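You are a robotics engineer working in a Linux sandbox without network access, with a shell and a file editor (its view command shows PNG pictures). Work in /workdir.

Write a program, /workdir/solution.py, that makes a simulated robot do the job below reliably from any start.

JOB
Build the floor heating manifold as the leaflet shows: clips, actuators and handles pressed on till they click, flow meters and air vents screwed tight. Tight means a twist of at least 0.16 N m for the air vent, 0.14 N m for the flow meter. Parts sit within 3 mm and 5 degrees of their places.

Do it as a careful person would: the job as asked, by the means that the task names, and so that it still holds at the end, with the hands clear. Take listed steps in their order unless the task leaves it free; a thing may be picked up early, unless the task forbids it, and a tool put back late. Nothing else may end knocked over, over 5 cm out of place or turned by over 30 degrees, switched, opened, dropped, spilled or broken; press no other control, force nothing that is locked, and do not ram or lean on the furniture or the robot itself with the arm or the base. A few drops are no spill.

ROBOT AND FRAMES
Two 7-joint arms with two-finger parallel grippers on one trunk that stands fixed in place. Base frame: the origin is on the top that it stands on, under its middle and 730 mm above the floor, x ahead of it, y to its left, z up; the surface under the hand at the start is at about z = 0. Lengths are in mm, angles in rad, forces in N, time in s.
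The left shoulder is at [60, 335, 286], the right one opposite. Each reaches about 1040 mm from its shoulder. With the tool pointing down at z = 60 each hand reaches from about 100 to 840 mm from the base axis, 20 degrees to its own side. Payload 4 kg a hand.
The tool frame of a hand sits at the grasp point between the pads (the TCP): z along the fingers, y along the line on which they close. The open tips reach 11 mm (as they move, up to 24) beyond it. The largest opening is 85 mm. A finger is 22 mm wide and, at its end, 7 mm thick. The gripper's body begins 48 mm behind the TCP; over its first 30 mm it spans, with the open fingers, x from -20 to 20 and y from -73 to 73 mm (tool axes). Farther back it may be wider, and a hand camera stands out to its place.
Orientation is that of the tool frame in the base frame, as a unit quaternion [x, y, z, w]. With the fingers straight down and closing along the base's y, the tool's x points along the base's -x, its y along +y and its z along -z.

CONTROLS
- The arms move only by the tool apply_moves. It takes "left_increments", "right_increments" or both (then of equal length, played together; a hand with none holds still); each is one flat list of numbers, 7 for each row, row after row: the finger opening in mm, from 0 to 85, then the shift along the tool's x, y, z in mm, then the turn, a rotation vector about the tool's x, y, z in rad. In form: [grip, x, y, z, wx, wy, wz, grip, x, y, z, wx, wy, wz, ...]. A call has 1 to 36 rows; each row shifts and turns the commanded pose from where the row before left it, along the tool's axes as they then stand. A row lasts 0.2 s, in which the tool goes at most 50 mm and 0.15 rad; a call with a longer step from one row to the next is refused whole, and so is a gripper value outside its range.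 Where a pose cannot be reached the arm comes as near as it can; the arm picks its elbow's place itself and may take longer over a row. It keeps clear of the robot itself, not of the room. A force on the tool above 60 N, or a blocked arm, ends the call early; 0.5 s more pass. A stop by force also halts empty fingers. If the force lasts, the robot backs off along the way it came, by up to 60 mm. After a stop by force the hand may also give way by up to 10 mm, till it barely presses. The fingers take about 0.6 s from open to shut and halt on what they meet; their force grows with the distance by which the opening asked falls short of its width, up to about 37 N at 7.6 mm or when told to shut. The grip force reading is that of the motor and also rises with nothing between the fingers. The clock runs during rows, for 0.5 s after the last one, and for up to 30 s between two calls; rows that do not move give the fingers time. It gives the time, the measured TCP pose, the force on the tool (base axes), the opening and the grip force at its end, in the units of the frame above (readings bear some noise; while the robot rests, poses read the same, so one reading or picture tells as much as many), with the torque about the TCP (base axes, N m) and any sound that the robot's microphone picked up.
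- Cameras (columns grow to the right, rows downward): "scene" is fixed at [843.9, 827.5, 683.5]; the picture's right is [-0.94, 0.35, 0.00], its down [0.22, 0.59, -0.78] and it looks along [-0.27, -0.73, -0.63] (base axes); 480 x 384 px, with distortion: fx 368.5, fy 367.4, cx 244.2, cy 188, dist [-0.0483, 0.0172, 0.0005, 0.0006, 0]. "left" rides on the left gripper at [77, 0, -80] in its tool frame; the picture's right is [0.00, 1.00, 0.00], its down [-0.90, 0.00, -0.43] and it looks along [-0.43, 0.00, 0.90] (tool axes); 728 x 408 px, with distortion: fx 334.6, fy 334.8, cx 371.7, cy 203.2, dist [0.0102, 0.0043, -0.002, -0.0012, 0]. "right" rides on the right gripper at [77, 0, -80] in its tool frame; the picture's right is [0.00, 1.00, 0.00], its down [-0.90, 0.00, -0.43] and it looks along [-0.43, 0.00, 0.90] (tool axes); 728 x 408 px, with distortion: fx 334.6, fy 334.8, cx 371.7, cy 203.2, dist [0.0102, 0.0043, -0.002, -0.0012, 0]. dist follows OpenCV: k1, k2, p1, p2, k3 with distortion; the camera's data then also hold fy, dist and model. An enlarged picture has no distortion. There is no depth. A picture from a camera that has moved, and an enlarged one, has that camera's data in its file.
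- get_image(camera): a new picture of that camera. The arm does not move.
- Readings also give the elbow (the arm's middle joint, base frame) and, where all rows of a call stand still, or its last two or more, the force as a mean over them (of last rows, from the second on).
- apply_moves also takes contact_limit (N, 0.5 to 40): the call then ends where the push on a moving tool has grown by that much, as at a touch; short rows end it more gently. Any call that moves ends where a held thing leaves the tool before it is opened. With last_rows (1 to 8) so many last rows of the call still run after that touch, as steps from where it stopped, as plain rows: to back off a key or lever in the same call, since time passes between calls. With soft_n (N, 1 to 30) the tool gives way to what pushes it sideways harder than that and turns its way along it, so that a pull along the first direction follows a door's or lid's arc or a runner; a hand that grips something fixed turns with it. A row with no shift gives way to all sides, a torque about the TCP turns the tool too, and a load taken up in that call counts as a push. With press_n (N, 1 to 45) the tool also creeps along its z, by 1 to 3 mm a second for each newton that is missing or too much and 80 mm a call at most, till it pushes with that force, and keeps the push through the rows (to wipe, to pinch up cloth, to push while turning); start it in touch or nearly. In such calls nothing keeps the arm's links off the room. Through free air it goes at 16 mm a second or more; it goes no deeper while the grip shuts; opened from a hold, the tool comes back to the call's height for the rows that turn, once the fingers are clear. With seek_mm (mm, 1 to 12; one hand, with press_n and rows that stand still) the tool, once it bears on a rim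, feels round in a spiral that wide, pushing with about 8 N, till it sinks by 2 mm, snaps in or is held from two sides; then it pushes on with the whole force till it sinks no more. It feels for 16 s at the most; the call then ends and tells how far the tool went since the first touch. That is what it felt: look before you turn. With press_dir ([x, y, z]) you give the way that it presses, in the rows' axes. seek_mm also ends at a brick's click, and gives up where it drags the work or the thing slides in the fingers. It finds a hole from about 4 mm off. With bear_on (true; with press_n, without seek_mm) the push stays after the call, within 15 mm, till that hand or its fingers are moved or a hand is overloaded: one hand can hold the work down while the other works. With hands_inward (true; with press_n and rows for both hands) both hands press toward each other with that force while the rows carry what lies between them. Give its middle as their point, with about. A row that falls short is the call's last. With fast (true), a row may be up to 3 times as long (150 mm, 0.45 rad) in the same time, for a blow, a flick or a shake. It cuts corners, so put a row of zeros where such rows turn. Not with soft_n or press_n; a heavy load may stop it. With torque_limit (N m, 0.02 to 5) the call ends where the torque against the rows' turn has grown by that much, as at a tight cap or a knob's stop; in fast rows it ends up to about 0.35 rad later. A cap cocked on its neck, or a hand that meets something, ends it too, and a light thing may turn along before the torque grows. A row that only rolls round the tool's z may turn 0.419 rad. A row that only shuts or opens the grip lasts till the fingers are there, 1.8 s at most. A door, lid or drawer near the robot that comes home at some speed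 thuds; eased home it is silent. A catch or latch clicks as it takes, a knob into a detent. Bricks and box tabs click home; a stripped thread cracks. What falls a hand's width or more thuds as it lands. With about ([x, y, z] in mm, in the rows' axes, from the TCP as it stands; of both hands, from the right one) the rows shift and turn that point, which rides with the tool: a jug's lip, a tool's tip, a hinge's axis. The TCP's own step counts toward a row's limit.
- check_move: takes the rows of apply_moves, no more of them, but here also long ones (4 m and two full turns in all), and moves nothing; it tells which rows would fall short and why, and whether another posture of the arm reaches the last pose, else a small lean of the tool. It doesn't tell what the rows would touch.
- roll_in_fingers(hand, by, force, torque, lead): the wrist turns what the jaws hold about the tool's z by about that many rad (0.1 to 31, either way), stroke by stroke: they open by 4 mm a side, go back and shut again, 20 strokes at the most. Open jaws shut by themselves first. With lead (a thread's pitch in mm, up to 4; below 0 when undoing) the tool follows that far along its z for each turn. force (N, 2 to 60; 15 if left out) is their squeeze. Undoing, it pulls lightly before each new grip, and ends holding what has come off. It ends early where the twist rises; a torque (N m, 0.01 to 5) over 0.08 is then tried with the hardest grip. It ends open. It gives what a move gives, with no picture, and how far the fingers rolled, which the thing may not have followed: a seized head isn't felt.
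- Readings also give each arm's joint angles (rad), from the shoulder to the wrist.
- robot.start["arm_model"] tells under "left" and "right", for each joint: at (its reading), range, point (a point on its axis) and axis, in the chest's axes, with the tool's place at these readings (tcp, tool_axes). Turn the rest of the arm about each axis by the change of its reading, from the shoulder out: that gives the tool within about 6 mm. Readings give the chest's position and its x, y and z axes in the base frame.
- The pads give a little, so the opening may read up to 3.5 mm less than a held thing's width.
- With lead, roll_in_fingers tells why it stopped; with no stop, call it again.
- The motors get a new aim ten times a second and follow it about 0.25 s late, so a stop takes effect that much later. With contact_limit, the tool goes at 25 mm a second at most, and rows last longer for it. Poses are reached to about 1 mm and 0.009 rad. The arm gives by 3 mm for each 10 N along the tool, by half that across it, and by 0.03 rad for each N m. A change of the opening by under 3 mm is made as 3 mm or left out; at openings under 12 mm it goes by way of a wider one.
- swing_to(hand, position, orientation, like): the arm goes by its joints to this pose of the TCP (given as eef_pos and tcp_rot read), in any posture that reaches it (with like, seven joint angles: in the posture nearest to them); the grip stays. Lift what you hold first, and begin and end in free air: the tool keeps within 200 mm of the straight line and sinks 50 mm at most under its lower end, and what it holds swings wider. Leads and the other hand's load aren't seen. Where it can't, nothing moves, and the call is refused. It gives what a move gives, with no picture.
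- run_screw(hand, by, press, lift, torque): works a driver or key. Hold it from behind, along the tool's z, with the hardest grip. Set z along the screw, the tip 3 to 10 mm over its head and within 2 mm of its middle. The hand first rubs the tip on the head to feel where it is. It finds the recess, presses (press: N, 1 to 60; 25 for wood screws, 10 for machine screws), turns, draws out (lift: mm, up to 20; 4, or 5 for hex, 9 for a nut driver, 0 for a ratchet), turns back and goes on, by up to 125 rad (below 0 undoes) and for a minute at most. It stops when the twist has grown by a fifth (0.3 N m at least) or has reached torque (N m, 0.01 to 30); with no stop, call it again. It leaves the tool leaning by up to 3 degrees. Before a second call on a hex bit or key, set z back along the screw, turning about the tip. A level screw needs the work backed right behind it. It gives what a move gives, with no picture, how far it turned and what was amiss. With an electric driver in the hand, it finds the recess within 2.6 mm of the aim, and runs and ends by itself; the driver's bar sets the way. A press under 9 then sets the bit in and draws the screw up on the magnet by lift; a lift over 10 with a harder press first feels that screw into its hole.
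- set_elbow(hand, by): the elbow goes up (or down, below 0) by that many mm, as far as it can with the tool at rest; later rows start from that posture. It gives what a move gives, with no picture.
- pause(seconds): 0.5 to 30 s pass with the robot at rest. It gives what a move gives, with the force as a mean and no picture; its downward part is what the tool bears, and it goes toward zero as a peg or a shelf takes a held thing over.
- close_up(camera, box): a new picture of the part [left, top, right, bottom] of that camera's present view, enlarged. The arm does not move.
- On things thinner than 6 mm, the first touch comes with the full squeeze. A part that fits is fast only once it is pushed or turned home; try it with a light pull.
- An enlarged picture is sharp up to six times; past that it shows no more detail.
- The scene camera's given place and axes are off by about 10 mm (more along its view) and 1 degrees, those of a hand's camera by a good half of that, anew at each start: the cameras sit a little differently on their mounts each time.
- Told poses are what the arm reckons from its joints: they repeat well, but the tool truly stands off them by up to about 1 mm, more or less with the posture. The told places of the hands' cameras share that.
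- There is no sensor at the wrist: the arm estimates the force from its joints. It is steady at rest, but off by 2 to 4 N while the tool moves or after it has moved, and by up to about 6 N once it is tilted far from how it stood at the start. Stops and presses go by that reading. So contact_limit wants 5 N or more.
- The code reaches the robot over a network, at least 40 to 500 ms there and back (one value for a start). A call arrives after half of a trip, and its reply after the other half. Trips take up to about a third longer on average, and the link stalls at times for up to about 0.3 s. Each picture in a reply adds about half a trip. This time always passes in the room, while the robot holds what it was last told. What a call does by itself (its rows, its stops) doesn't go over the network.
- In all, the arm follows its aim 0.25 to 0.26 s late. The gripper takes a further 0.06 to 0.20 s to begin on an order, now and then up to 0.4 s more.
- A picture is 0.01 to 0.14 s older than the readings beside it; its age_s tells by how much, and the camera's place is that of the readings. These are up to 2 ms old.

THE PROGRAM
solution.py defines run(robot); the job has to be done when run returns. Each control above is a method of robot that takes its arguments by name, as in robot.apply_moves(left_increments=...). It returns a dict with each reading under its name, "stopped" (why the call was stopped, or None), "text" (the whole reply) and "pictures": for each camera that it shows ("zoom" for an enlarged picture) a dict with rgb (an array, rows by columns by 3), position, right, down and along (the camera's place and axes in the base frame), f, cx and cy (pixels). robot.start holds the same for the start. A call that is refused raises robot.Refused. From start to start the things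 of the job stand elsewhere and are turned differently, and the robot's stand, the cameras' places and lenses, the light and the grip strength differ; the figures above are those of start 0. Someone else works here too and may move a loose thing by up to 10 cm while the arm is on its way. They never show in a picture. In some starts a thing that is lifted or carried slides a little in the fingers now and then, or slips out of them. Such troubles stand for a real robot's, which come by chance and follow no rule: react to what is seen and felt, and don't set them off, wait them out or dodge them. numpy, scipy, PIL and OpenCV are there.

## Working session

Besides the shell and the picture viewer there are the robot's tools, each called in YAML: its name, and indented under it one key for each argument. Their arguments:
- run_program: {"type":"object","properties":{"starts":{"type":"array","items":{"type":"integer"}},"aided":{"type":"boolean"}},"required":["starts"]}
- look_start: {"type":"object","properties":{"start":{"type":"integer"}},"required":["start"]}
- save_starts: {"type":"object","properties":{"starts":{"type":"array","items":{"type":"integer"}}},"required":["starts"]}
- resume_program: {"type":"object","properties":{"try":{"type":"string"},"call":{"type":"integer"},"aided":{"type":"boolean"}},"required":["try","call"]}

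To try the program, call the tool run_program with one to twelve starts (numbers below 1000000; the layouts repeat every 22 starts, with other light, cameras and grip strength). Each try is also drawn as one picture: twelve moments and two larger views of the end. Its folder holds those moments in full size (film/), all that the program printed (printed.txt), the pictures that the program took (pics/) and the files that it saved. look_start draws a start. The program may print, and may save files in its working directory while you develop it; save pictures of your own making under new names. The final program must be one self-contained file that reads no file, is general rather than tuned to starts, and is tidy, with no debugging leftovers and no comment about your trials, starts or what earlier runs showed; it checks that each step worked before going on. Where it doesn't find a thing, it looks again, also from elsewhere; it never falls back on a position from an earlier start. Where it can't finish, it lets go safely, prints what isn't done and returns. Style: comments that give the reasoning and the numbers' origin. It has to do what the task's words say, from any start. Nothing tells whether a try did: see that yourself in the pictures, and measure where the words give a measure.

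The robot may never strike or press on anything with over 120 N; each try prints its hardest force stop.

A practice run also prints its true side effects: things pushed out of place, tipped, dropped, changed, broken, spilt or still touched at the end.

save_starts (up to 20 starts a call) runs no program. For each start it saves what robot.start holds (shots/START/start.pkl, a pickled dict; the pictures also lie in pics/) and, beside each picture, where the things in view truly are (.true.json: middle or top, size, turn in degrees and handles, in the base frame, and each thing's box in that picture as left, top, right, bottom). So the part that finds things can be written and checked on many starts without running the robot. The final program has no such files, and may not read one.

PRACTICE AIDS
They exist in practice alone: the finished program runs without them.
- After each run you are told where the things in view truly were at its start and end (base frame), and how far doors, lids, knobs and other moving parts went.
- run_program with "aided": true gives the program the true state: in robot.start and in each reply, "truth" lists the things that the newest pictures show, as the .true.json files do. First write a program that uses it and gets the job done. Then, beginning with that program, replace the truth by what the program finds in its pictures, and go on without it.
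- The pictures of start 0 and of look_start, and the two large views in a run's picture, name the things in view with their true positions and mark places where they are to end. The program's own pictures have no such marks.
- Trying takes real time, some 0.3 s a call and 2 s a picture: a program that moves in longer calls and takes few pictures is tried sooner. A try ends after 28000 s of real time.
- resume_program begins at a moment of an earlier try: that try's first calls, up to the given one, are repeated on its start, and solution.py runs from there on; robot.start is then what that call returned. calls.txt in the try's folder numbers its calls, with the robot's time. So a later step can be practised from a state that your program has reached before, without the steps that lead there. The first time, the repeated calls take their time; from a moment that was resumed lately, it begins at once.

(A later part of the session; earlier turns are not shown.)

```bash
cd /workdir; cat dev/50_plan.py
```

```text
# ---------------------------------------------------------------------------------------------
# Planning.  A part is fitted with a grip from straight above.  One that lies is first stood up: it
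# is taken with the hand leaning one way, and put down with the hand leaning the other way.
# ---------------------------------------------------------------------------------------------

@dataclasses.dataclass
class Grasp:
    tool: np.ndarray  # in the part's frame
    width: float
    opening: int
    cost: float = 0.0
    up: np.ndarray = None  # the part's direction that points up once it is put down
    slack: float = 3.2  # how far from that width the fingers may halt


def top_grasps(kind, up=Z):
    """The grasps with which a part is fitted; best are those that close along the level while up points up."""
    height, width, opening = kind.hold
    tools = [shift(z=height) @ turn(Z, a) @ DOWN for a in np.arange(0, 2 * np.pi, np.pi / (12 if kind.fold == ROUND else 1))]
    return sorted((Grasp(tool, width, opening, 3 * abs(up @ tool[:3, 1])) for tool in tools), key=lambda grasp: grasp.cost)


def bar_grasps(bar):
    """Grasps across a bar's tube, best at its balance, which the valve puts 28 mm off its middle.

    They are best deep, so that a bar that slides down stays between the fingers, and square to the
    tube; but the closing fingers square up a bar that lies rolled by up to 0.6 rad against them.
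    One that lies on its side is pinched from port to outlet and laid about half rolled on the
    saddles' cheeks, from where it can be taken across the tube.
    """
    roll = np.arctan2(bar.T[2, 1], bar.T[2, 2])
    grasps = [Grasp(TUBE @ shift(x) @ turn(X, off) @ shift(z=height) @ turn(Z, a) @ DOWN, 30, opening,
                    abs(x + 28) / 15 + height / 20 + 5 * abs(off) + 2 * abs(roll + off) + opening / 60, Z, 13)
              for x in (-28, -46, -10) for off in np.arange(-4, 5) * 0.15 if abs(roll + off) < 0.9
              for height in (-3, 3, 10, 17, 21) for opening in (52, 66, 82) for a in (0, np.pi)]
    grasps += [Grasp(shift(-25, 0, -17.5) @ turn(X, -np.copysign(np.pi / 2, roll)) @ shift(z=height) @ turn(Z, a) @ DOWN, 60, 80,
                     4 + height / 10 + 4 * left, turn(X, -np.copysign(left, roll))[:3, 2], 10)
               for height in (7, 10, 13) for left in (0.75, 1.0) for a in (0, np.pi) if abs(roll) > 1.2]
    return sorted(grasps, key=lambda grasp: grasp.cost)


def lowest(corners, directions):
    return (corners @ np.transpose(directions)).min(0)


def turning_grasps(thing, ups, ground):
    """Grasps that clear the ground both as a part lies now and with one of ups pointing up."""
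    kind, now, found = thing.kind, thing.T[2, :3], []
    floors = lowest(kind.shape.corners, ups)
    sideways, deep = np.meshgrid(np.arange(-12, 13, 4), np.arange(-8, 25, 1.0), indexing='ij')
    for line, width, patch in kind.pinches:
        slope, tip, opening = abs(line @ now), tip_of(width), int(width) + 16
        if slope > 0.65:
            continue
        hand = np.vstack([box_corners(boxes).reshape(-1, 3) for boxes in (finger_boxes(width), finger_boxes(opening))]
                         + [box_corners(HAND_BOXES + [[-6] * 3, [6] * 3]).reshape(-1, 3)])
        for y, lean in itertools.product((line, -line), np.radians(np.arange(-65, 66, 5))):
            z = apply(turn(y, lean), unit((line @ now) * line - now))
            R = np.column_stack([np.cross(y, z), y, z])
            tilts, slopes = np.arccos(np.clip(-ups @ z, -1, 1)), np.abs(ups @ y)
            k = (tilts + 2 * slopes).argmin()
            if tilts[k] > 1.2 or slopes[k] > 0.3:
                continue
            # The pads are 22 wide and 37 long, and a part is safe only 1 mm within their rim.
            places = patch.mean(0) + sideways[..., None] * R[:, 0] + (deep[..., None] - tip) * z
            on_pad = (patch - places[..., None, :]) @ R
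            held = (np.abs(on_pad[..., 0]) < 10) & (np.abs(on_pad[..., 2] - tip + 18.5) < 17.5)
            spread = np.hypot(*(np.where(held, on_pad[..., i], -99).max(2) - np.where(held, on_pad[..., i], 99).min(2) for i in (0, 2)))
            spread *= held.any(2)
            centre = (held @ patch) / np.maximum(held.sum(2), 1)[..., None]
            clear = np.minimum(places @ now + lowest(hand, [now @ R]) + thing.T[2, 3] - ground,
                               places @ ups[k] + lowest(hand, [ups[k] @ R]) - floors[k])
            costs = (0.25 * np.maximum(14 - spread, 0) + 0.03 * np.abs(sideways) + 0.4 * np.maximum(3.5 - clear, 0)
                     + 0.03 * np.linalg.norm(centre - kind.shape.middle, axis=2)
                     + 0.1 * np.maximum(np.where(held, on_pad[..., 2], 99).min(2) - tip + 9, 0)
                     + UNREACHABLE * ((spread < 5) | (clear < HEADROOM + 0.1)))
            costs += 8 / width + 3 * (slope + slopes[k]) + 2 * sum(max(a - 0.5, 0) ** 2 for a in (abs(lean), tilts[k]))
            # Shallower grasps than the best are kept as well, for where something is in the fingers' way.
            found += [Grasp(pose(places[i, j], R), width, opening, costs[i, j], ups[k])
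                      for i, best in enumerate(costs.argmin(1)) for j in range(best, -1, -2) if costs[i, j] < UNREACHABLE]
    return sorted(found, key=lambda grasp: grasp.cost)


def rough_grasps(thing, frame):
    """Grasps along any level line, for a part in a tight place; it may turn between the closing fingers."""
    found = []
    for yaw, lean in itertools.product(np.radians(np.arange(0, 360, 15)), np.radians(np.arange(-30, 31, 10))):
        tool = inv(thing.T) @ pose(thing.middle, frame[:3, :3]) @ turn(Z, yaw) @ turn(Y, lean) @ DOWN
        skin = apply(inv(tool), thing.kind.shape.skin)
        for sideways in (0, -6, 6, -12, 12):
            strip = skin[np.abs(skin[:, 0] - sideways) < 13]
            for deep in range(18, -12, -3):  # how far past the part's middle the pads reach
                held = strip[strip[:, 2] < deep + 2]
                if len(held) < 20 or held[:, 2].min() > deep - 5 or np.ptp(held[:, 1]) < 0.9 * np.ptp(strip[:, 1]):
                    break
                low, high = held[:, 1].min(), held[:, 1].max()
                a, b = held[held[:, 1] < low + 1][:, ::2], held[held[:, 1] > high - 1][:, ::2]  # where the pads touch it
                askew = np.maximum(a.min(0) - b.max(0), b.min(0) - a.max(0)).clip(0).sum() / (high - low)
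                width = 4 * int((high - low) / 4 + 1)
                cost = 4 * askew + abs(sideways) / 10 + 2 * lean ** 2 + max(6 - deep, 0) / 4
                found.append(Grasp(tool @ shift(sideways, (low + high) / 2, deep - tip_of(width)), width, width + 14, cost, slack=width - 2))
    return sorted(found, key=lambda grasp: grasp.cost)


def only_pads_touch(kind, grasp):
    """Whether the rest of a part keeps clear of the closing fingers and of the palm."""
    boxes = np.vstack([finger_boxes(w) for w in (grasp.width + 2, grasp.opening)] + [HAND_BOXES]) + [[-2, 0, -2], [2, 0, 2]]
    q = apply(inv(grasp.tool), kind.shape.skin)[:, None]
    return not ((q > boxes[:, 0]) & (q < boxes[:, 1])).all(2).any()


def next_grasps(lying):
    """The best few unlike grasps with which to go on from the way that a part rests."""
    kind, up, found = lying.kind, lying.T[2, :3], []
    ups = kind.ready if up[2] > -0.9 else kind.sides  # one that is upside down takes two quarter turns
    for grasp in top_grasps(kind, up) if (kind.ready @ up).max() > 0.99 else turning_grasps(lying, ups, 0):
        if len(found) < 6 and not any(np.allclose(g.tool[:3, :3], grasp.tool[:3, :3]) for g in found) and only_pads_touch(kind, grasp):
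            found.append(grasp)
    return found


def crowding(room):
    """The cost of a margin: parts are placed to about a mm, so 2 mm is the least that will do."""
    return np.interp(room, [0, 2, 4, 6, 9], [UNREACHABLE, 2.5, 0.9, 0.3, 0])


class Planner:
    """Ways to take one thing and to put it down among the others, outside a circle (middle, radius) that is to be left free."""

    def __init__(self, bench, arms, thing, circle=(Z, 0)):
        self.bench, self.arms, self.thing, self.circle = bench, arms, thing, circle
        self.others = Relief(bench, bench.besides(thing))
        self.all = Relief(bench, bench.besides(thing) + [thing])
        self.way_out = bench.way_out(thing)

    def free(self, grasps):
        """Yields the grasps with room for the open and the closed fingers, at a narrower opening if need be."""
        for first in range(0, len(grasps), 200):
            found = []
            for width, opening in {(grasp.width, grasp.opening) for grasp in grasps[first:first + 200]}:
                group = [grasp for grasp in grasps[first:first + 200] if (grasp.width, grasp.opening) == (width, opening)]
                poses = np.array([self.thing.T @ grasp.tool for grasp in group])
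                shut = self.others.room(poses, hand_points(int(width)))
                if self.way_out[:3, 3].any():
                    shut = np.minimum(shut, self.others.room(self.way_out @ poses, hand_points(int(width))))
                for size in (opening, opening - 6):
                    room = np.minimum(shut, self.all.room(poses, hand_points(size)))
                    found += [dataclasses.replace(grasp, opening=size, cost=grasp.cost + cost)
                              for grasp, cost in zip(group, crowding(room)) if cost < UNREACHABLE]
            yield from sorted(found, key=lambda grasp: grasp.cost)

    def picks(self, grasps, also=lambda arm, grasp: 0):
        """(cost, arm, grasp) for the best grasps that an arm can reach, best first."""
        found, easy = [], {}
        for grasp in grasps:
            way = grasp.tool[:3, :3].tobytes()
            if way not in easy:
                easy[way] = [arm for arm in self.arms if arm.cost(self.thing.T @ grasp.tool) < UNREACHABLE]
        for grasp in self.free([grasp for grasp in grasps if easy[grasp.tool[:3, :3].tobytes()]]):
            if only_pads_touch(self.thing.kind, grasp):
                T = self.thing.T @ grasp.tool
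                height = max(self.all.rise(T, hand_points(grasp.opening)) + 14, 60)  # from which the hand will come down
                for arm in easy[grasp.tool[:3, :3].tobytes()]:
                    cost = grasp.cost + arm.cost(raised(T, height), T) + (height - 60) / 100 + also(arm, grasp)
                    found += [(cost, arm, grasp)] * bool(cost < UNREACHABLE)
            if len(found) >= 150:
                break
        return sorted(found, key=lambda pick: pick[0])

    def spots(self, arm, toward):
        """(cost, point) for free places on level ground, well within reach and on the way to a point."""
        bench = self.bench
        points = apply(bench.frame, [(x, y, 0) for x in range(-560, 440, 20) for y in range(-220, 200, 20)])
        on_mat, near_mat = (bench.within(points, MAT, margin) for margin in (32, -32))
        points[:, 2] = MAT_TOP * on_mat
        room, reach = self.others.elbow_room(points), np.linalg.norm((points - arm.shoulder)[:, :2], axis=1)
        way = sum(np.linalg.norm((points - end)[:, :2], axis=1) for end in (self.thing.middle, toward))
        costs = way / 200 + np.maximum(75 - room, 0) / 12 + np.maximum(np.abs(reach - 480) - 100, 0) / 40
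        costs += 2.0 * ~on_mat + 3 * bench.peril(points)  # what slips or topples there may roll off the table
        costs[np.linalg.norm((points - self.circle[0])[:, :2], axis=1) < self.circle[1]] = UNREACHABLE
        costs[(near_mat & ~on_mat) | (room < 42) | bench.within(points, bench.reserved)] = UNREACHABLE
        best = []
        for i in np.argsort(costs):
            if costs[i] < UNREACHABLE and len(best) < 14 and all(np.linalg.norm(points[i] - p) > 35 for _, p in best):
                best.append((costs[i], points[i]))
        return best

    def put_downs(self, arm, grasp, spots, worst=UNREACHABLE):
        """The best tool pose to let go at, with the grasp's side up, and its cost; that of taking it again is worst at most."""
        kind = self.thing.kind
        rest = tip_onto(grasp.up, Z) @ shift(*-kind.shape.middle)
        hand = np.vstack([hand_points(int(grasp.width)), hand_points(grasp.opening)])
        rest = raised(rest, -min(apply(rest, kind.shape.corners)[:, 2].min(), apply(rest @ grasp.tool, hand)[:, 2].min() - HEADROOM - 0.05))
        yaws = np.radians(np.arange(0, 360, 15))
        poses = np.concatenate([level_poses(point, yaws) @ rest for _, point in spots])
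        tools = poses @ grasp.tool
        costs = np.repeat([cost for cost, _ in spots], len(yaws)) + 2 * crowding(self.others.room(tools, hand_points(grasp.opening)) - 3)
        picked = arm.posture(self.thing.T @ grasp.tool)[0]
        for i in np.flatnonzero(costs < UNREACHABLE):
            joints, cost = arm.posture(tools[i])
            costs[i] += cost + 0.15 * np.abs(joints - picked).sum() + 3 * (joints[5] * picked[5] < 0)  # a flip takes a high swing
        best, grasps = (None, UNREACHABLE), next_grasps(Thing(kind, rest))
        for i in np.argsort(costs):
            if costs[i] < best[1]:
                cost = costs[i] + min(self.taking_again(poses[i], grasps), worst)
                if cost < best[1] and arm.cost(raised(tools[i], 60), tools[i]) < UNREACHABLE:
                    best = tools[i], cost
        return best

    def taking_again(self, T, grasps):
        """The cost of the best of some grasps, with the thing at a pose."""
        best = UNREACHABLE
        for grasp in grasps:
            cost = grasp.cost + crowding(self.others.room(T @ grasp.tool, hand_points(grasp.opening))[0] - 3) if grasp.cost < best else best
            if cost < best:
                best = min(best, cost + min(arm.cost(T @ grasp.tool) for arm in self.arms))
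        return best

    def move(self, ups, toward):
        """(cost, arm, grasp, tool pose to let go at) that leaves the thing on a free place with one of ups up."""
        ground = self.bench.ground(apply(self.thing.T, self.thing.kind.shape.corners)).min()
        picks = self.picks(turning_grasps(self.thing, ups, ground))
        spots = {arm: self.spots(arm, toward) for arm in self.arms}
        plans, tried = [], []
        for cost, arm, grasp in picks:
            if spots[arm] and len(plans) < 3 and len(tried) < 12 and not any(a is arm and np.allclose(R, grasp.tool[:3, :3]) for a, R in tried):
                tried.append((arm, grasp.tool[:3, :3]))
                T, more = self.put_downs(arm, grasp, spots[arm])
                plans += [(cost + more, arm, grasp, T)] * bool(more < UNREACHABLE)
        return min(plans, key=lambda plan: plan[0], default=None)

    def next_move(self, toward):
        """The move that stands the thing up, or else one that lays it where that is easier."""
        stand = self.move(self.thing.kind.ready, toward)
        if stand and stand[0] < 10:
            return stand
        lay = self.move(self.thing.kind.sides, toward)
        return lay if lay and (not stand or lay[0] + 4 < stand[0]) else stand

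    def plain_move(self, toward):
        """The easiest move to a place where the thing can be taken well; it may stay any way up that it can rest."""
        return self.move(np.vstack([self.thing.kind.ready, self.thing.kind.sides] + [-Z] * bool(self.thing.tilt > 2.8)), toward)

    def rough_move(self, _):
        """A move that only gets the thing out; where it is put down is left open."""
        return next((pick + (None,) for pick in self.picks(rough_grasps(self.thing, self.bench.frame))), None)


def sight(point, distance, yaw, lean=(0, 0, 0)):
    """The tool's pose from which the camera looks straight at a point."""
    return shift(*point) @ turn(lean) @ turn(Z, yaw) @ DOWN @ shift(*-apply(Camera.TOLD, distance * Z))


def viewpoints(arm, relief, point, distance, yaws):
    """(cost, pose) from which an arm can look at a point; it leans or stands back where it has to."""
    outward, found = np.cross(unit((point - arm.shoulder) * [1, 1, 0]), Z), []
    leans = [0 * Z] + [apply(turn(Z, k * np.pi / 4), angle * outward) for angle in (0.2, 0.4, 0.6, 0.8) for k in range(8)]
    for yaw, lean in itertools.product(yaws, leans):
        for back in (0, 40, 80, 140, 200):
            T = sight(point, distance + back, yaw, lean)
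            if relief.rise(T, hand_points(85)) < -25 and apply(T, hand_points(85))[:, 2].min() > 80:  # over any loose part
                hidden = relief.rise(T @ Camera.TOLD, np.outer(np.arange(0, distance + back - 60, 10), Z)) > 0
                cramped = max(130 - TRUNK.shape.gap(T[None, :3, 3])[0], 0)  # the camera swings 100 mm wide as the hand turns
                cost = arm.cost(T) + 3 * np.linalg.norm(lean) - abs(lean @ outward) + back / 80 + cramped / 15 + 3 * hidden
                found += [(cost, T)] * bool(cost < UNREACHABLE)
                break
    return found
```

```bash
cd /workdir; cat dev/45_arm.py
```

```text
# ---------------------------------------------------------------------------------------------
# An arm.  Its shoulder and wrist are ball joints, so its postures can be worked out directly; the
# lengths and the joints' ranges are those of the robot's arm model.
# ---------------------------------------------------------------------------------------------

UPPER_ARM, FOREARM, HAND = 420.8, 314.4, 309.5
JOINT_RANGE = np.array([(-3.054, 3.054), (-2.199, 2.199), (-3.054, 3.054), (0.035, 2.531), (-3.054, 3.054), (-2.042, 2.042), (-3.054, 3.054)])
SWIVELS = np.radians(np.arange(-45, 61, 15))  # of the elbow, from straight up toward its own side
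DOWN = turn(Y, np.pi)  # fingers down, the camera on the robot's side
UNREACHABLE = 100.0


class Stuck(Exception):
    """A move can't be made, or didn't do what it was meant to."""


class Hopeless(Exception):
    """There is no point in another attempt."""


def zyz(M):
    return np.stack([np.arctan2(M[..., 1, 2], M[..., 0, 2]), np.arccos(M[..., 2, 2].clip(-1, 1)), np.arctan2(M[..., 2, 1], -M[..., 2, 0])], axis=-1)


def strain(joints):
    """For each posture, the cost of joints near their limits, and of a flipped or a straight wrist."""
    spare = np.minimum(joints - JOINT_RANGE[:, 0], JOINT_RANGE[:, 1] - joints).min(1)
    return 5 * np.maximum(0.4 - spare, 0) + UNREACHABLE * (spare < 0.1) + 0.8 * (joints[:, 5] < 0) + 5 * np.maximum(0.35 - np.abs(joints[:, 5]), 0)


class Arm:
    def __init__(self, robot, side):
        self.robot, self.side = robot, side
        self.sign = 1 if side == 'left' else -1
        self.shoulder = np.array([60, 335 * self.sign, 286.0])
        self.senses = np.array([-self.sign, 1, self.sign, 1, self.sign, 1, self.sign])
        self.camera, self.grip = Camera(), 85
        self.load = self.grasp = None  # what the fingers hold, posed in the tool's frame, and how they took it
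        self.lost = None  # what last left the fingers, posed where the hand then stopped
        self.whole = None  # the last picture that wasn't enlarged
        self.to_leaflet = None  # from the base frame to that of the sheet, once it has been found
        self.shunned = []  # poses that it has failed to get to
        self.clicked = self.popped = False  # whether a catch was heard to take, or to let go, since these were cleared
        self.note(robot.start)
        self.aim = self.tool  # where the tool is taken to come to rest; the next rows build on it

    def note(self, reply):
        position, quaternion, self.joints, self.force, self.torque, self.opening = (
            np.array(reply[f'{self.side}_{name}'], float)
            for name in ('eef_pos', 'tcp_rot', 'joint angles', 'contact_force', 'ft_torque', 'opening'))
        self.tool = pose(position, Rotation.from_quat(quaternion).as_matrix())
        self.rested = False
        self.twisted = self.joints[1] < 0 or abs(self.joints[2]) > 2.2  # the shoulder has turned inside out
        if self.joints[1] < 0:  # the same place of the elbow, in the angles that postures() gives
            self.joints[:3] = wrap(self.joints[:3] * [1, -1, 1] + [np.pi, 0, np.pi])
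        self.clicked |= any(sound in str(reply.get('heard')) for sound in ('snap', 'click'))
        self.popped |= 'pop' in str(reply.get('heard'))
        return reply

    def check_hold(self, reply):
        """Raises if the load is gone, or the fingers have closed further than it lets them; the pads give by up to 3.5 mm."""
        load = self.load
        if load and (self.opening < 1.5 or 'left the tool' in str(reply['stopped'])):
            self.load, self.lost = None, Thing(load.kind, self.tool @ load.T)
            raise Stuck(f'the {load.kind.name} slipped out of the fingers')
        if load and self.opening < self.grasp.width - 3.5:
            self.grasp = dataclasses.replace(self.grasp, width=float(self.opening))
            raise Stuck(f'the {load.kind.name} has shifted in the fingers')

    @property
    def points(self):
        """The gripper with its load."""
        if self.load is None:
            return hand_points(self.grip)
        return np.vstack([hand_points(int(self.opening)), apply(self.load.T, self.load.kind.shape.skin)]).astype(np.float32)

    def reach(self, T):
        """The line from the shoulder to the wrist."""
        return T[:3, 3] - HAND * T[:3, 2] - self.shoulder

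    def postures(self, T):
        """The joint angles for each swivel and either flip of the wrist, and how awkward each is."""
        line = self.reach(T)
        span = np.linalg.norm(line)
        bend = np.arccos(np.clip((span ** 2 - UPPER_ARM ** 2 - FOREARM ** 2) / (2 * UPPER_ARM * FOREARM), -1, 0.9999))
        lift = np.arctan2(FOREARM * np.sin(bend), UPPER_ARM + FOREARM * np.cos(bend))
        line = line / span
        up = unit(Z - line[2] * line)
        across = np.outer(np.cos(SWIVELS), up) + np.outer(np.sin(SWIVELS), self.sign * np.cross(up, line))
        hinge = np.cross(across, line)
        upper, fore = (np.stack([np.sin(a) * line - np.cos(a) * across, hinge, np.cos(a) * line + np.sin(a) * across], axis=2)
                       for a in (lift, lift - bend))
        arm = np.column_stack([zyz(upper), np.full(len(SWIVELS), bend)])
        wrist = zyz(fore.transpose(0, 2, 1) @ T[:3, :3] * [-1, -1, 1])
        joints = np.vstack([np.hstack([arm, w]) for w in (wrist, wrap(wrist * [1, -1, 1] + [np.pi, 0, np.pi]))]) * self.senses
        awkward = strain(joints) + 0.4 * np.abs(np.tile(SWIVELS, 2) - 0.15)
        awkward += np.interp(np.pi / 2 - np.arcsin(line[2]) - lift, (-0.08, 0, 0.2), (UNREACHABLE, 5, 0))  # leaning back twists the shoulder
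        awkward += 10 * sum(np.linalg.norm(self.reach(W) - span * line) < 50 and W[:3, 0] @ T[:3, 0] > 0.9 for W in self.shunned)
        elbows = self.shoulder + UPPER_ARM * upper[np.abs(SWIVELS - 0.25) < 0.3, :, 2]  # it drifts, so it needs some play
        return joints, awkward + self.nearness(elbows, self.shoulder + span * line)

    def nearness(self, elbows, wrists):
        """The cost of how near the links get to things: they are 90 mm thick, and halt 125 mm from the mast's axis."""
        links = np.vstack([np.linspace(ends, elbows, 12) for ends in (self.shoulder, wrists)])
        cost = np.interp(np.linalg.norm(links[..., :2] - MAST, axis=2).min(), (139, 140, 190), (UNREACHABLE, 3, 0))
        if self.to_leaflet is not None:
            links = apply(self.to_leaflet, links)
            cost += np.interp(np.linalg.norm(links - links.clip(*SHEET), axis=2).min(), (56, 57, 85), (UNREACHABLE, 3, 0))
        return cost

    def posture(self, *poses):
        """The easiest posture at the first of some poses from which rows reach the others, and its cost."""
        joints, awkward = map(np.array, zip(*map(self.postures, poses)))
        costs = awkward.max(0) + UNREACHABLE * (np.abs(joints - joints[0]).max((0, 2)) > 1.5)
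        return joints[0, costs.argmin()], costs.min()

    def cost(self, *poses):
        return self.posture(*poses)[1]

    def chain(self, joints):
        """The frames of the seven joints, which turn about z and y by turns, and of the tool."""
        steps = [shift(z=length) @ turn(axis, q) for length, axis, q in
                 zip((0, 0, 0, UPPER_ARM, FOREARM, 0, 0, HAND), (Z, Y) * 3 + (Z, Z), (*joints * self.senses, np.pi))]
        return shift(*self.shoulder) @ np.array(list(itertools.accumulate(steps, np.matmul)))

    def tool_at(self, joints):
        return self.chain(joints)[-1]

    def course(self, joints, poses):
        """The last posture, and the cost of the worst, along poses that lie close together.

        In rows the arm moves its joints as little as it can, which may swivel the elbow by a radian.
        """
        postures, frames = [joints], [self.chain(joints)]
        for T in poses:
            places, axes = frames[-1][:7, :3, 3], frames[-1][range(7), :3, [2, 1] * 3 + [2]] * self.senses[:, None]
            effects = np.hstack([np.cross(axes, places[-1] - places) / HAND, axes]).T
            wanted = [*(self.shoulder + self.reach(T) - places[-1]) / HAND, *rotvec(T @ inv(frames[-1][-1]))]
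            postures.append(postures[-1] + np.linalg.lstsq(effects, wanted, rcond=0.003)[0])
            frames.append(self.chain(postures[-1]))
        postures, places = np.array(postures), np.array(frames)[:, :, :3, 3]
        twist = np.interp(postures[:, 1].min(), (0, 0.15), (5, 0))
        return postures[-1], strain(postures).max() + twist + self.nearness(places[:, 3], places[:, 4])

    def is_at(self, T, mm):
        way = inv(self.tool) @ T
        return np.linalg.norm(way[:3, 3]) < mm and np.linalg.norm(rotvec(way)) < mm / 100

    def fly(self, relief, T, *later):
        """Goes to a pose, in a posture that also suits the later ones; over things, if they are in the way."""
        goal, cost = self.posture(T, *later)
        if cost >= UNREACHABLE:
            raise Stuck('a pose is out of reach')
        # Rows are quicker than a swing, but they can't flip the wrist or right the shoulder.
        if goal[5] * self.joints[5] > 0 and not self.twisted:
            legs = self.load and self.low_way(relief, T, goal) or self.high_way(relief, T, goal)
            if self.steer(legs, [straight(T, W) for W in later]) and self.is_at(T, 8) and not self.twisted:
                return
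        self.swing(relief, T, goal)
        self.follow(self.high_way(relief, T, goal))
        if not self.is_at(T, 8):
            self.aim = self.tool
            self.shunned.append(T)
            raise Stuck('a flight fell short')

    def steer(self, legs, later):
        """Follows legs, unless the links would touch something on them or on the later ones; tells whether it did.

        Where that helps, the elbow swivels to a better start once the first leg has lifted the hand clear.
        """
        poses = [W for leg in legs[1:] + later for W in leg[::3] + leg[-1:]]
        start = now = self.course(self.joints, legs[0][::3] + legs[0][-1:])[0]
        cost = self.course(now, poses)[1]
        for joints in self.postures(legs[0][-1])[0] if cost > 1.5 else ():
            if joints[5] * now[5] > 0 and (far := np.abs(joints - now).max()) < 1.8:
                cost, start = min((cost, start), (self.course(joints, poses)[1] + 1 + far / 2, joints), key=lambda option: option[0])
        if cost >= UNREACHABLE:
            return False
        if start is not now:
            self.follow(legs[:1])
            try:
                for joints in np.linspace(self.joints, start, int(np.abs(start - self.joints).max() / 0.22) + 2)[1:]:
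                    self.swing_to(legs[0][-1], joints)  # in steps so short that the tool stays within 2 mm
            except self.robot.Refused:
                return False
        self.follow(legs[start is not now:])
        return True

    def arc(self, A, a, B, b, count=None):
        """The tool's poses as the joints go evenly from a to b, bent so that they begin at A and end at B."""
        poses = [self.tool_at(q) for q in np.linspace(a, b, count or int(np.abs(a - b).max() / 0.02) + 2)]
        bends = np.linspace(*([*D[:3, 3], *rotvec(D)] for D in (inv(poses[0]) @ A, inv(poses[-1]) @ B)), len(poses))
        return [W @ nudge(bend) for W, bend in zip(poses, bends)]

    def lifted(self, T, joints, height):
        """A pose that much higher, drawn in or out where the arm needs it, and a posture for it like the given one."""
        if height < 5:
            return T, joints
        inward = unit((self.shoulder - T[:3, 3]) * [1, 1, 0])
        poses = [shift(*(d * inward + height * Z)) @ T for d in (0, 40, -40, 80, -80, 130)]
        q, awkward = map(np.array, zip(*map(self.postures, poses)))
        i, k = np.unravel_index((awkward + np.abs(q - joints).sum(2) + np.arange(len(poses))[:, None]).argmin(), awkward.shape)
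        return poses[i], q[i, k]

    def high_way(self, relief, T, goal):
        """Legs of poses that lead to a goal: directly, or else up, over and down, no higher than need be."""
        if self.is_at(T, 2):
            return [[T]]
        points, ways = self.points, []
        start = raised(self.aim, depth + 14) if (depth := relief.rise(self.aim, points)) > -3 else self.aim
        most = max(-12, *(relief.rise(W, points) + 3 for W in (start, T)))
        for more in (-np.inf, 8, 40, 90, 160, 250):
            level = max(start[2, 3], T[2, 3]) + more
            (A, a), (B, b) = (self.lifted(W, q, level - W[2, 3]) for W, q in ((start, self.joints), (T, goal)))
            legs = [straight(start, A), self.arc(A, a, B, b), straight(B, T)]
            if all(relief.rise(W, points) < most for leg in legs for W in leg[::2]):
                ways.append((max(map(self.cost, legs[1][::6])), [straight(self.aim, start), *legs]))
                if ways[-1][0] < max(self.cost(start), self.cost(T)) + 3:
                    break
        if not ways:
            self.shunned.append(T)
            raise Stuck('there is no free way')
        return min(ways, key=lambda way: way[0])[1]

    def low_way(self, relief, T, goal):
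        """Legs that take the load just clear of what lies below, along the track where a fall would do least harm.

        The hand turns as it would if the joints went straight to the goal, but not in the first and last
        30 mm; what it has no time for on the way it does at the safest point.  None if the arm can't follow.
        """
        bench, middle, points = relief.bench, self.load.middle, self.points
        turns = self.arc(self.aim, self.joints, T, goal, 400)
        span = max(690, *(np.linalg.norm(self.reach(W)) for W in (self.aim, T)))  # the elbow stays bent by 0.7 rad
        least = int(np.abs(goal - self.joints).max() / 0.025) + 14

        def along(track, stride):
            """The risk of a track, and every so many of the tool's poses along it."""
            halt = bench.peril(track).argmin()
            track = np.insert(track, [halt] * (least - len(track)), track[halt], axis=0)
            steps = np.arange(0, len(track), stride)
            poses = [turns[int(np.interp(i, (6, len(track) - 7), (0, len(turns) - 1)))] for i in steps]
            poses = [self.drawn_in(shift(*point - apply(W, middle)) @ W, point, span) for point, W in zip(track[steps], poses)]
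            # Where the load was taken, all is known to a mm or two, so the margin starts small.
            heights = np.array([W[2, 3] + relief.rise(W, points, 2 + i) + 10 for i, W in zip(steps, poses)])
            heights[[0, -1]] = np.maximum(heights[[0, -1]], (self.aim[2, 3], T[2, 3]))
            heights = (heights - 4 * np.abs(steps - steps[:, None])).max(1)  # gentle slopes, which the lagging arm keeps to
            poses = [raised(W, z - W[2, 3]) for W, z in zip(poses, heights)]
            falls = np.array([apply(W, middle)[2] for W in poses]) - MAT_TOP
            return stride * (1 + bench.peril(track[steps]) * falls).sum(), poses

        worst = max(self.cost(self.aim), self.cost(T)) + 2
        for track in sorted(bench.tracks(apply(self.aim, middle), apply(T, middle)), key=lambda track: along(track, 3)[0])[:20]:
            poses, joints = along(track, 1)[1], self.joints
            for W in poses[::3]:
                options, awkward = self.postures(W)
                best = (np.abs(options - joints).sum(1) + awkward).argmin()
                if awkward[best] > worst or np.abs(options[best] - joints).max() > 0.7:
                    break
                joints = options[best]
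            else:
                return [straight(self.aim, poses[0]), poses, straight(poses[-1], T)]
        return None

    def drawn_in(self, T, pivot, span):
        """A pose tipped about a point till the wrist is about within a span of the shoulder."""
        line = self.reach(T)
        lever = np.cross(unit(line), self.shoulder + line - pivot)
        angle = np.clip((np.linalg.norm(line) - span) / np.linalg.norm(lever), 0, 0.5)
        return shift(*pivot) @ turn(unit(lever), angle) @ shift(*-pivot) @ T

    def follow(self, legs):
        """Goes by rows along legs of poses that lie close together."""
        mm, rad = (22, 0.11) if self.load else (48, 0.145)  # a load goes gently, so that it isn't flung if it slips
        poses = [self.aim]
        for leg in legs:
            for W, after in zip(leg, leg[1:]):
                step = inv(poses[-1]) @ after
                if np.linalg.norm(step[:3, 3]) > mm or np.linalg.norm(rotvec(step)) > rad:
                    poses.append(W)
            if not np.allclose(leg[-1], leg[0], atol=0.01):
                poses += [leg[-1]] * 2  # the still row keeps the lagging arm from cutting the corner
        if len(poses) > 1:
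            self.trace(poses[1:] + poses[-1:])
            self.rested = True

    def trace(self, poses, **options):
        """Goes through some poses, a row to each."""
        for i in range(0, len(poses), 36):
            steps = [inv(A) @ B for A, B in zip([self.aim] + poses[i:], poses[i:i + 36])]
            self.aim = poses[i + len(steps) - 1]
            stopped = self.play([[*step[:3, 3], *rotvec(step)] for step in steps], **options)['stopped']
            if stopped:
                raise Stuck(f'a move was stopped: {stopped}')

    def swing(self, relief, T, goal):
        """Goes by the joints to a posture like the goal, high over its pose, if the robot agrees to."""
        points = self.points
        for clearance in (60, 130, 200, 300):  # a swing is refused close to things
            (A, a), (B, b) = (self.lifted(W, q, relief.rise(W, points) + clearance) for W, q in ((self.aim, self.joints), (T, goal)))
            if all(relief.rise(W, points) < -30 for W in self.arc(A, a, B, b)[::2]):
                self.follow(self.high_way(relief, A, a))
                with contextlib.suppress(self.robot.Refused):
                    # Short pieces keep the tool near their straight line, as swing_to asks.
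                    for q in np.linspace(self.joints, b, int(np.abs(self.joints - b)[:6].max() / 0.8) + 2)[1:]:
                        self.swing_to(self.tool_at(q), q)
                    return

    def swing_to(self, T, joints):
        reply = self.note(self.robot.swing_to(hand=self.side, position=T[:3, 3].tolist(), like=joints.tolist(),
                                              orientation=Rotation.from_matrix(T[:3, :3]).as_quat().tolist()))
        self.aim = self.tool
        self.check_hold(reply)

    def play(self, rows, **options):
        flat = [float(x) for row in rows for x in (self.grip, *row)]
        try:
            reply = self.note(self.robot.apply_moves(**{f'{self.side}_increments': flat}, **options))
        except self.robot.Refused as why:
            self.aim = self.tool
            raise Stuck(f'a move was refused: {why}')
        if reply['stopped'] or 'press_n' in options:
            self.aim = self.tool
        self.check_hold(reply)
        return reply

    def slide(self, T, step=20, **options):
        """Goes straight to a pose in rows of step mm; tells whether it got there without a stop."""
        way = inv(self.aim) @ T
        count = min(36, int(max(np.linalg.norm(way[:3, 3]) / step, np.linalg.norm(rotvec(way)) / 0.05)) + 1)
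        twist = rotvec(way) / count
        self.aim = T
        stopped = self.play([(*turn(twist, -i)[:3, :3] @ way[:3, 3] / count, *twist) for i in range(count)], **options)['stopped']
        if not stopped and not self.is_at(T, 8):
            self.aim = self.tool
            self.shunned.append(T)
            raise Stuck('a move fell short')
        return not stopped

    def stay(self, rows, **options):
        return self.play(np.zeros((rows, 6)), **options)

    def roll(self, angle, **options):
        """Turns what the fingers hold, stroke by stroke; gives how far, and whether that ended at the torque asked for."""
        reply = self.note(self.robot.roll_in_fingers(hand=self.side, by=angle, force=20, **options))
        self.aim = self.tool
        return float(reply['fingers rolled']), 'torque' in str(reply['stopped'])

    def fingers(self, opening):
        if opening != self.grip:
            self.grip = opening
            self.stay(1)

    def look(self, point=None, size=None):
        """A picture; with a point, an enlarged one that shows about size mm round it."""
        if not self.rested:  # the arm lags its aim, and a picture lags the readings
            self.stay(1)
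            self.rested = True
        self.aim = self.tool  # long moves leave it a few mm off, as the tool's turn is told to 0.002 rad only
        if point is None:
            self.whole = View(self.robot.get_image(camera=self.side)['pictures'][self.side], self.camera, self.tool[:3, 3], self.opening)
            return self.whole
        limits, q = np.array(self.whole.rgba.shape[1::-1]), apply(inv(self.tool @ self.camera.mount), point)
        half = limits / 2 * np.clip(size * self.whole.f / q[2] / limits[1], 1 / 6, 1)
        middle = np.clip(self.whole.pixels(q), half, limits - half)
        reply = self.robot.close_up(camera=self.side, box=[int(x) for x in (*(middle - half), *(middle + half))])
        return View(reply['pictures']['zoom'], self.camera, self.tool[:3, 3], self.opening, 0.9 * q[2])
```

```bash
cd /workdir; sed -n 1,300p dev/60_job.py
```

```text
# ---------------------------------------------------------------------------------------------
# The job.
# ---------------------------------------------------------------------------------------------

@dataclasses.dataclass
class Seat:
    """Where a part goes: at which bar, how far along it, and how high its underside is over the bar's top."""

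    kind: Kind
    bar: str
    x: float
    height: float

    def __str__(self):
        return f'{self.kind.name} at {self.x:.0f} mm on the {BARS[self.bar].name}'


SEATS = ([Seat(CLIP, bar, x, -22.3) for bar in BAR_Y for x in (-SADDLE_X, SADDLE_X)]
         + [Seat(METER, 'red', x, 4) for x in PORTS_X]
         + [Seat(VENT, bar, VENT_X, 4) for bar in BAR_Y]
         + [Seat(ACTUATOR, 'blue', x, 4) for x in PORTS_X]
         + [Seat(HANDLES[bar], bar, SPINDLE_X, 6) for bar in BAR_Y]
         + [Seat(THERMOMETERS[bar], bar, POCKET_X, 3) for bar in BAR_Y])

# The wrist's twist reads to about 0.05 N m, so the twist asked for lies well over what counts as tight.
TIGHT = {METER: 0.14 + 0.11, VENT: 0.16 + 0.11}
ATTEMPTS = 12  # at each step


class Job:
    def __init__(self, robot):
        self.robot, self.bench = robot, None
        self.arms = [Arm(robot, 'left'), Arm(robot, 'right')]
        self.busy = list(self.arms)  # the arms that aren't parked
        self.bars_to_do, self.to_do = list(BAR_Y), list(SEATS)

    # ----- Moving about -----

    def relief(self):
        return Relief(self.bench, self.bench.besides()) if self.bench and self.bench.bars else Unseen

    def park(self, arm):
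        """Takes an arm up and out to its own side."""
        if arm in self.busy:
            yaw = np.clip(arm.sign * wrap(yaw_of(arm.aim @ DOWN) - arm.sign * 2.5) + 2.5, 0.5, 4) * arm.sign
            arm.fly(self.relief(), shift(380, 560 * arm.sign, 330) @ turn(Z, yaw) @ DOWN)
            self.busy.remove(arm)

    def use(self, arm):
        for other in self.arms:
            if other is not arm:
                self.park(other)
        self.busy = [arm]
        return arm

    def hover(self, arm, relief, T, least=45):
        """Goes to above a pose, where the hand and its load are clear of all that is near."""
        top = raised(T, max(relief.rise(T, arm.points) + 14, least))
        self.use(arm).fly(relief, top, T)
        return top[2, 3] - T[2, 3]

    # ----- Looking -----

    def view(self, arm, point, distance, yaw):
        relief, options = self.relief(), []
        for off in (0, -0.3, 0.3, -0.6, 0.6, -1, 1):
            options += [(cost + 2 * abs(off), T) for cost, T in viewpoints(arm, relief, point, distance, [yaw + off])]
        if not options:
            raise Stuck('a place is out of sight')
        self.use(arm).fly(relief, min(options, key=lambda option: option[0])[1])
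        return arm.look()

    def views_round(self, arm, x, y, distance, quarters):
        """Pictures of a place in the kit's frame, with the hand turned outward by so many quarter turns."""
        point, ahead = apply(self.bench.frame, (x, y, MAT_TOP)), yaw_of(self.bench.frame) - np.pi / 2
        return [self.view(arm, point, distance, ahead + arm.sign * quarter * np.pi / 2) for quarter in quarters]

    def survey(self):
        """Finds the plate, calibrates the cameras on it, and finds all the rest."""
        for arm in self.arms:
            arm.slide(raised(arm.aim, max(330 - arm.aim[2, 3], 1)))
        wide, plates = {}, []
        for arm in self.arms:
            places = ((480, 0), (480, 220 * arm.sign), (480, -180 * arm.sign), (640, 0), (330, 0))
            sightings = (find_plate(self.view(arm, np.array([x, y, 0]), 460, 0.4 * arm.sign)) for x, y in places)
            plate = plates[0] if plates else next(filter(None, sightings), None)
            if not plate:
                raise Stuck('the plate is nowhere to be seen')
            self.bench = Bench(plate)
            views = self.views_round(arm, 0, -40, 430, (0, 1, 2))
            seen = [(view, plate) for view in views if (plate := find_plate(view))]
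            if len(seen) < 2:
                raise Stuck('the plate shows too badly to calibrate on')
            plate, _ = calibrate(*zip(*seen))
            wide[arm] = views + self.views_round(arm, 330 * arm.sign, -20, 430, (3, 2, 1, 0))
            fit(plate, wide[arm], (3, 2, 2, 1.5, 1, 0.8, 0.6, 0.5), LEVEL, calibrate=True)
            plates.append(plate)
        views = sum(wide.values(), [])
        for view in views:
            view.forget()
        fit(plates[0], views, doubt=LEVEL)
        self.bench = bench = Bench(plates[0])
        bench.furniture.append(find_leaflet(views, bench))
        for arm in self.arms:
            arm.to_leaflet = inv(bench.furniture[-1].T @ turn(X, SHEET_SLOPE))
        middle = [view for arm in self.arms for view in wide[arm][:3]]
        on_rests = [(x, y, BAR_ON_RESTS - 15, 0, 0, 0) for x, y in ((-30, -230), (30, -100))]
        bench.bars = {colour: find_bar(colour, middle, bench, *on_rests) for colour in BAR_Y}
        for bar in bench.bars.values():
            bar.checked = bar.quality > GOOD
        for arm in self.arms:
            self.update(wide[arm][3:], apply(bench.frame, (400 * arm.sign, 0, 0)), 350)
        self.update(middle, bench.frame[:3, 3], 280)
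        # Now that nothing is in doubt below, closer pictures settle how each camera is tilted.
        for arm in self.arms[::-1]:
            close = [self.views_round(arm, x * arm.sign, -30, 220, [quarter])[0] for x, quarter in ((110, 0.5), (-60, 2))]
            fit(Thing(PLATE, bench.plate.T), wide[arm] + close, (1.5, 1, 0.8, 0.6, 0.5), LEVEL, calibrate=True)

    def update(self, views, centre, radius, doubted=()):
        """Brings what is known of the loose parts near a point up to date from new pictures.

        Parts that are still plainly where they were stay; the doubted ones must also beat other poses.
        """
        bench = self.bench
        views = [view.among([bench.plate, *bench.bars.values(), *bench.fitted]) for view in views]
        near = [t for t in bench.loose if np.linalg.norm((t.middle - centre)[:2]) < radius and sum(v.sees(t.middle[None])[0] for v in views) > 1]
        for thing in near:
            refine(thing, [v for v in views if v.sees(thing.middle[None])[0]], bench.besides(thing, bench.woodwork))
        rivals = [t for t in near if t.quality < SURE or t in doubted]
        bench.loose = [t for t in bench.loose if t not in rivals]
        kinds = list(dict.fromkeys(seat.kind for seat in self.to_do))
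        found = find_parts(views, bench, centre, radius, bench.besides(bench.woodwork), kinds, rivals)
        for thing in near + found:
            settle(thing, bench)
        # There are no more parts than seats; of more, the least sure are gone from there or never were.
        # The manifold's metal mimics parts, so one that seems to lie in it counts only if one is missing.
        things, bench.loose = sorted(bench.loose + found, key=lambda t: 0.1 * self.has_fallen_in(t) - t.quality), []
        for thing in things:
            missing = sum(seat.kind is thing.kind for seat in self.to_do) - sum(t.kind is thing.kind for t in bench.loose)
            if thing.kind in kinds and missing >= self.has_fallen_in(thing):
                bench.loose.append(thing)

    def has_fallen_in(self, thing):
        return bool(self.bench.within(thing.middle, PLATE_AREA) if self.bars_to_do else self.bench.within(thing.middle, MANIFOLD, -20))

    def views_of(self, point):
        """Close pictures of a place from three sides."""
        relief, views = self.relief(), []
        options = {arm: viewpoints(arm, relief, point, 200, np.radians(np.arange(0, 360, 30))) for arm in self.arms}
        arm = min(self.arms, key=lambda arm: np.mean(sorted([cost for cost, _ in options[arm]] + [30] * 40)[:40]) - 0.4 * (arm in self.busy))
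        if not options[arm]:
            raise Stuck('a place is out of sight')
        self.use(arm).fingers(85)
        for _ in range(3):
            def cost(option):
                apart = [angle_between((option[1] @ Camera.TOLD)[:3, 2], view.pose[:3, 2]) for view in views]
                return option[0] + 0.1 * np.abs(arm.posture(option[1])[0] - arm.joints).sum() + 8 * sum(max(0.75 - a, 0) for a in apart)

            arm.fly(relief, min(options[arm], key=cost)[1])
            views.append(arm.look())
        return views

    def inspect(self, point, doubted=(), radius=110):
        views = self.views_of(point)
        self.update(views, point, radius, doubted)
        for thing in self.bench.loose:
            thing.checked = np.linalg.norm((thing.middle - point)[:2]) < 25 or thing.checked
        return views

    def candidates(self, kind):
        """The loose parts of a kind, but for those that a close look has hardly borne out."""
        return [t for t in self.bench.loose if t.kind is kind and (t.quality > FAIR or not t.checked)]

    def search(self, kind):
        """Looks for a missing part: over the whole table, into the manifold, and over the table from closer by."""
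        places = ([(x, -20, 400, 350) for x in (330, -360, 0)] + [(x, 0, 230, 140) for x in (-190, -80, 30, 140)]
                  + [(x, y, 330, 230) for x in (330, -330, 0, -560) for y in (-130, 110)])
        for x, y, distance, radius in places:
            point = apply(self.bench.frame, (x, y, 0))
            arm = min(self.arms, key=lambda arm: np.linalg.norm(point - arm.shoulder))
            self.use(arm).fingers(85)
            with contextlib.suppress(Stuck):
                self.update(self.views_round(arm, x, y, distance, (0, 1, 2, 3)), point, radius)
            if self.candidates(kind):
                return

    # ----- Taking and putting down -----

    def grip(self, arm, thing, grasp):
        bench, kind = self.bench, thing.kind
        thing.checked = False
        self.use(arm).fingers(grasp.opening)
        height = self.hover(arm, self.relief(), thing.T @ grasp.tool)
        # A last look, in the posture of the grasp, takes out the arm's own error and shows if the thing was moved.
        view = arm.look(thing.middle, 2 * kind.shape.radius + 50)
        shifts = [(0, 0)] + [(r * np.cos(a), r * np.sin(a)) for r in (4, 8) for a in np.arange(6) * np.pi / 3 + r / 8]
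        seen = refit(thing, shifts, [view], bench.besides(thing, bench.woodwork), 0.004, doubt=LEVEL)
        moved = not is_same(kind, seen.T, thing.T, 4, 0.15)
        if seen.quality < (SURE + 0.05 if moved else GOOD + 0.05):
            raise Stuck(f'the {kind.name} is not where it was')
        thing.T = seen.T
        if moved and not any(g.opening == grasp.opening for g in Planner(bench, self.arms, thing).free([grasp])):
            raise Stuck(f'the {kind.name} has moved too near to something')
        T = raised(thing.T @ grasp.tool, 0.6)  # the arm ends a descent about that much low
        if not arm.is_at(raised(T, height), 2):
            arm.slide(raised(T, height))
        if not arm.slide(T, 4, contact_limit=8) and arm.tool[2, 3] > T[2, 3] + 1.5:
            raise Stuck(f'the hand met something on its way down to the {kind.name}')
        arm.fingers(0)
        if abs(arm.opening - grasp.width) > grasp.slack:
            arm.fingers(grasp.opening)
            raise Stuck(f'the fingers missed the {kind.name}')
        # The pads centre the thing between them; the other ways it stays as far off as the tool is.
        off = (inv(arm.tool) @ thing.T @ grasp.tool)[:3, 3] * [1, 0, 1]
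        arm.load = Thing(kind, shift(*off) @ inv(grasp.tool))
        arm.grasp = dataclasses.replace(grasp, width=min(grasp.width, arm.opening + 1))
        bench.loose = [t for t in bench.loose if t is not thing]
        if (way_out := bench.way_out(thing))[:3, 3].any():
            arm.slide(raised(way_out @ arm.aim, 1.5), 2.5, contact_limit=10)

    def check_load(self, arm, hangs=False):
        """Looks whether the load still sits in the fingers as it was taken; if it slid, notes how it sits now.

        One picture hardly tells distance, but a load that hangs straight down can only have slid along the fingers.
        """
        load = arm.load
        view = arm.look(apply(arm.tool, load.middle), 2 * load.kind.shape.radius + 30)
        view.tool = np.eye(4)
        doubt = np.array([0.2, 0.3, 4, 0.01, 0.01, 0.01] if hangs else [3, 0.5, 3, 0.01, 0.15, 0.01])
        seen = refit(load, np.outer((0, 4, 8, 12, 16, -4), arm.tool[2, :3] * [-1, 0, -1]), [view], toll=0.02, doubt=doubt)
        if seen.quality > GOOD and not is_same(load.kind, seen.T, load.T, 1.0 if hangs else 1.8, 0.06):
            load.T = seen.T

    def put_down(self, arm, T, by_touch=False):
        """Sets the load down with the tool at about T; by_touch, wherever it meets the ground."""
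        goal = T @ inv(arm.grasp.tool)
        height = self.hover(arm, self.relief(), T, 16)
        self.check_load(arm)
        T = goal @ inv(arm.load.T)
        if arm.slide(raised(T, 7), 4, contact_limit=8) or by_touch:
            arm.slide(raised(T, -10 if by_touch else -1.5), 1, contact_limit=5)
        if arm.tool[2, 3] > T[2, 3] + 5 and not by_touch:
            raise Stuck(f'something is in the way of the {arm.load.kind.name}')
        thing = Thing(arm.load.kind, arm.tool @ arm.load.T)
        thing.T = raised(thing.T, self.bench.ground(thing.middle) - apply(thing.T, thing.kind.shape.corners)[:, 2].min())
        settle(thing, self.bench)
        thing.quality, thing.checked = SURE, thing.tilt < 0.1 and not by_touch  # what lies may roll
        self.bench.loose.append(thing)
        self.let_go(arm, max(Relief(self.bench, [thing]).rise(arm.tool, hand_points(arm.grasp.opening)) + 15, height))

    def let_go(self, arm, distance, way=Z):
        arm.load = None
        arm.fingers(arm.grasp.opening)
        if not arm.is_at(arm.aim, 1.2):  # what was left of a push has let the tool spring forward
            arm.aim = arm.tool
        arm.slide(shift(*distance * way) @ arm.aim, 12)

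    def recover(self):
        """After a mishap: puts down what a hand still holds, lifts it clear, and looks for what it lost."""
        for arm in list(self.busy):
            if arm.load and arm.load.kind not in LOOSE:
                arm.slide(raised(arm.aim, -60), 2.5, contact_limit=8)
                self.bench.bars[arm.load.kind.colour].T = arm.tool @ arm.load.T
                self.let_go(arm, 60)
            # What was lost may lie anywhere round the fingers, so they go straight up.
            arm.slide(raised(arm.aim, np.clip(self.relief().rise(arm.aim, arm.points) + (70 if arm.lost else 15), 1, 150)), 8)
            if arm.load:
                held = Thing(arm.load.kind, arm.tool @ arm.load.T)
                self.put_aside(arm)
                if self.has_fallen_in(held):  # what stopped it there may be a part that fell in unseen
                    self.look_for(held)
            elif arm.lost:
                lost, arm.lost = arm.lost, None
                self.look_for(lost)

    def put_aside(self, arm):
        thing = Thing(arm.load.kind, arm.tool @ arm.load.T)
        ups = np.vstack([thing.kind.ready, thing.kind.sides])
        _, across, along = arm.load.T[:3, :3] @ ups.T  # best is the hand upright and closing along the level
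        arm.grasp = dataclasses.replace(arm.grasp, tool=inv(arm.load.T), up=ups[(along + np.abs(across)).argmin()])
        planner = Planner(self.bench, self.arms, thing, (thing.middle, 50))
        spots = planner.spots(arm, thing.middle)
        T = planner.put_downs(arm, arm.grasp, spots, worst=20)[0] if spots else None
        if T is None:
            raise Stuck(f'there is no free place for the {thing.kind.name}')
        self.put_down(arm, T, by_touch=True)

    def look_for(self, lost):
        """Looks below where a thing left the fingers; over its seat, it may have dropped onto that."""
        if lost.kind not in LOOSE:
            self.bench.bars[lost.kind.colour].T = lost.T
            return
        views, seat = self.inspect(lost.middle * [1, 1, 0] + 30 * Z, radius=160), self.to_do[0]
        if seat.kind is lost.kind and np.linalg.norm((lost.T - self.home(seat))[:2, 3]) < 40:
            part = self.on_seat(seat, views)
            self.bench.loose += [part] * part.checked

    def on_seat(self, seat, views):
        """The part that best fits some pictures on or just over a seat."""
        part = refit(Thing(seat.kind, self.home(seat)), np.outer((0, 5, 10, 16), Z), views, self.bench.fixed)
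```

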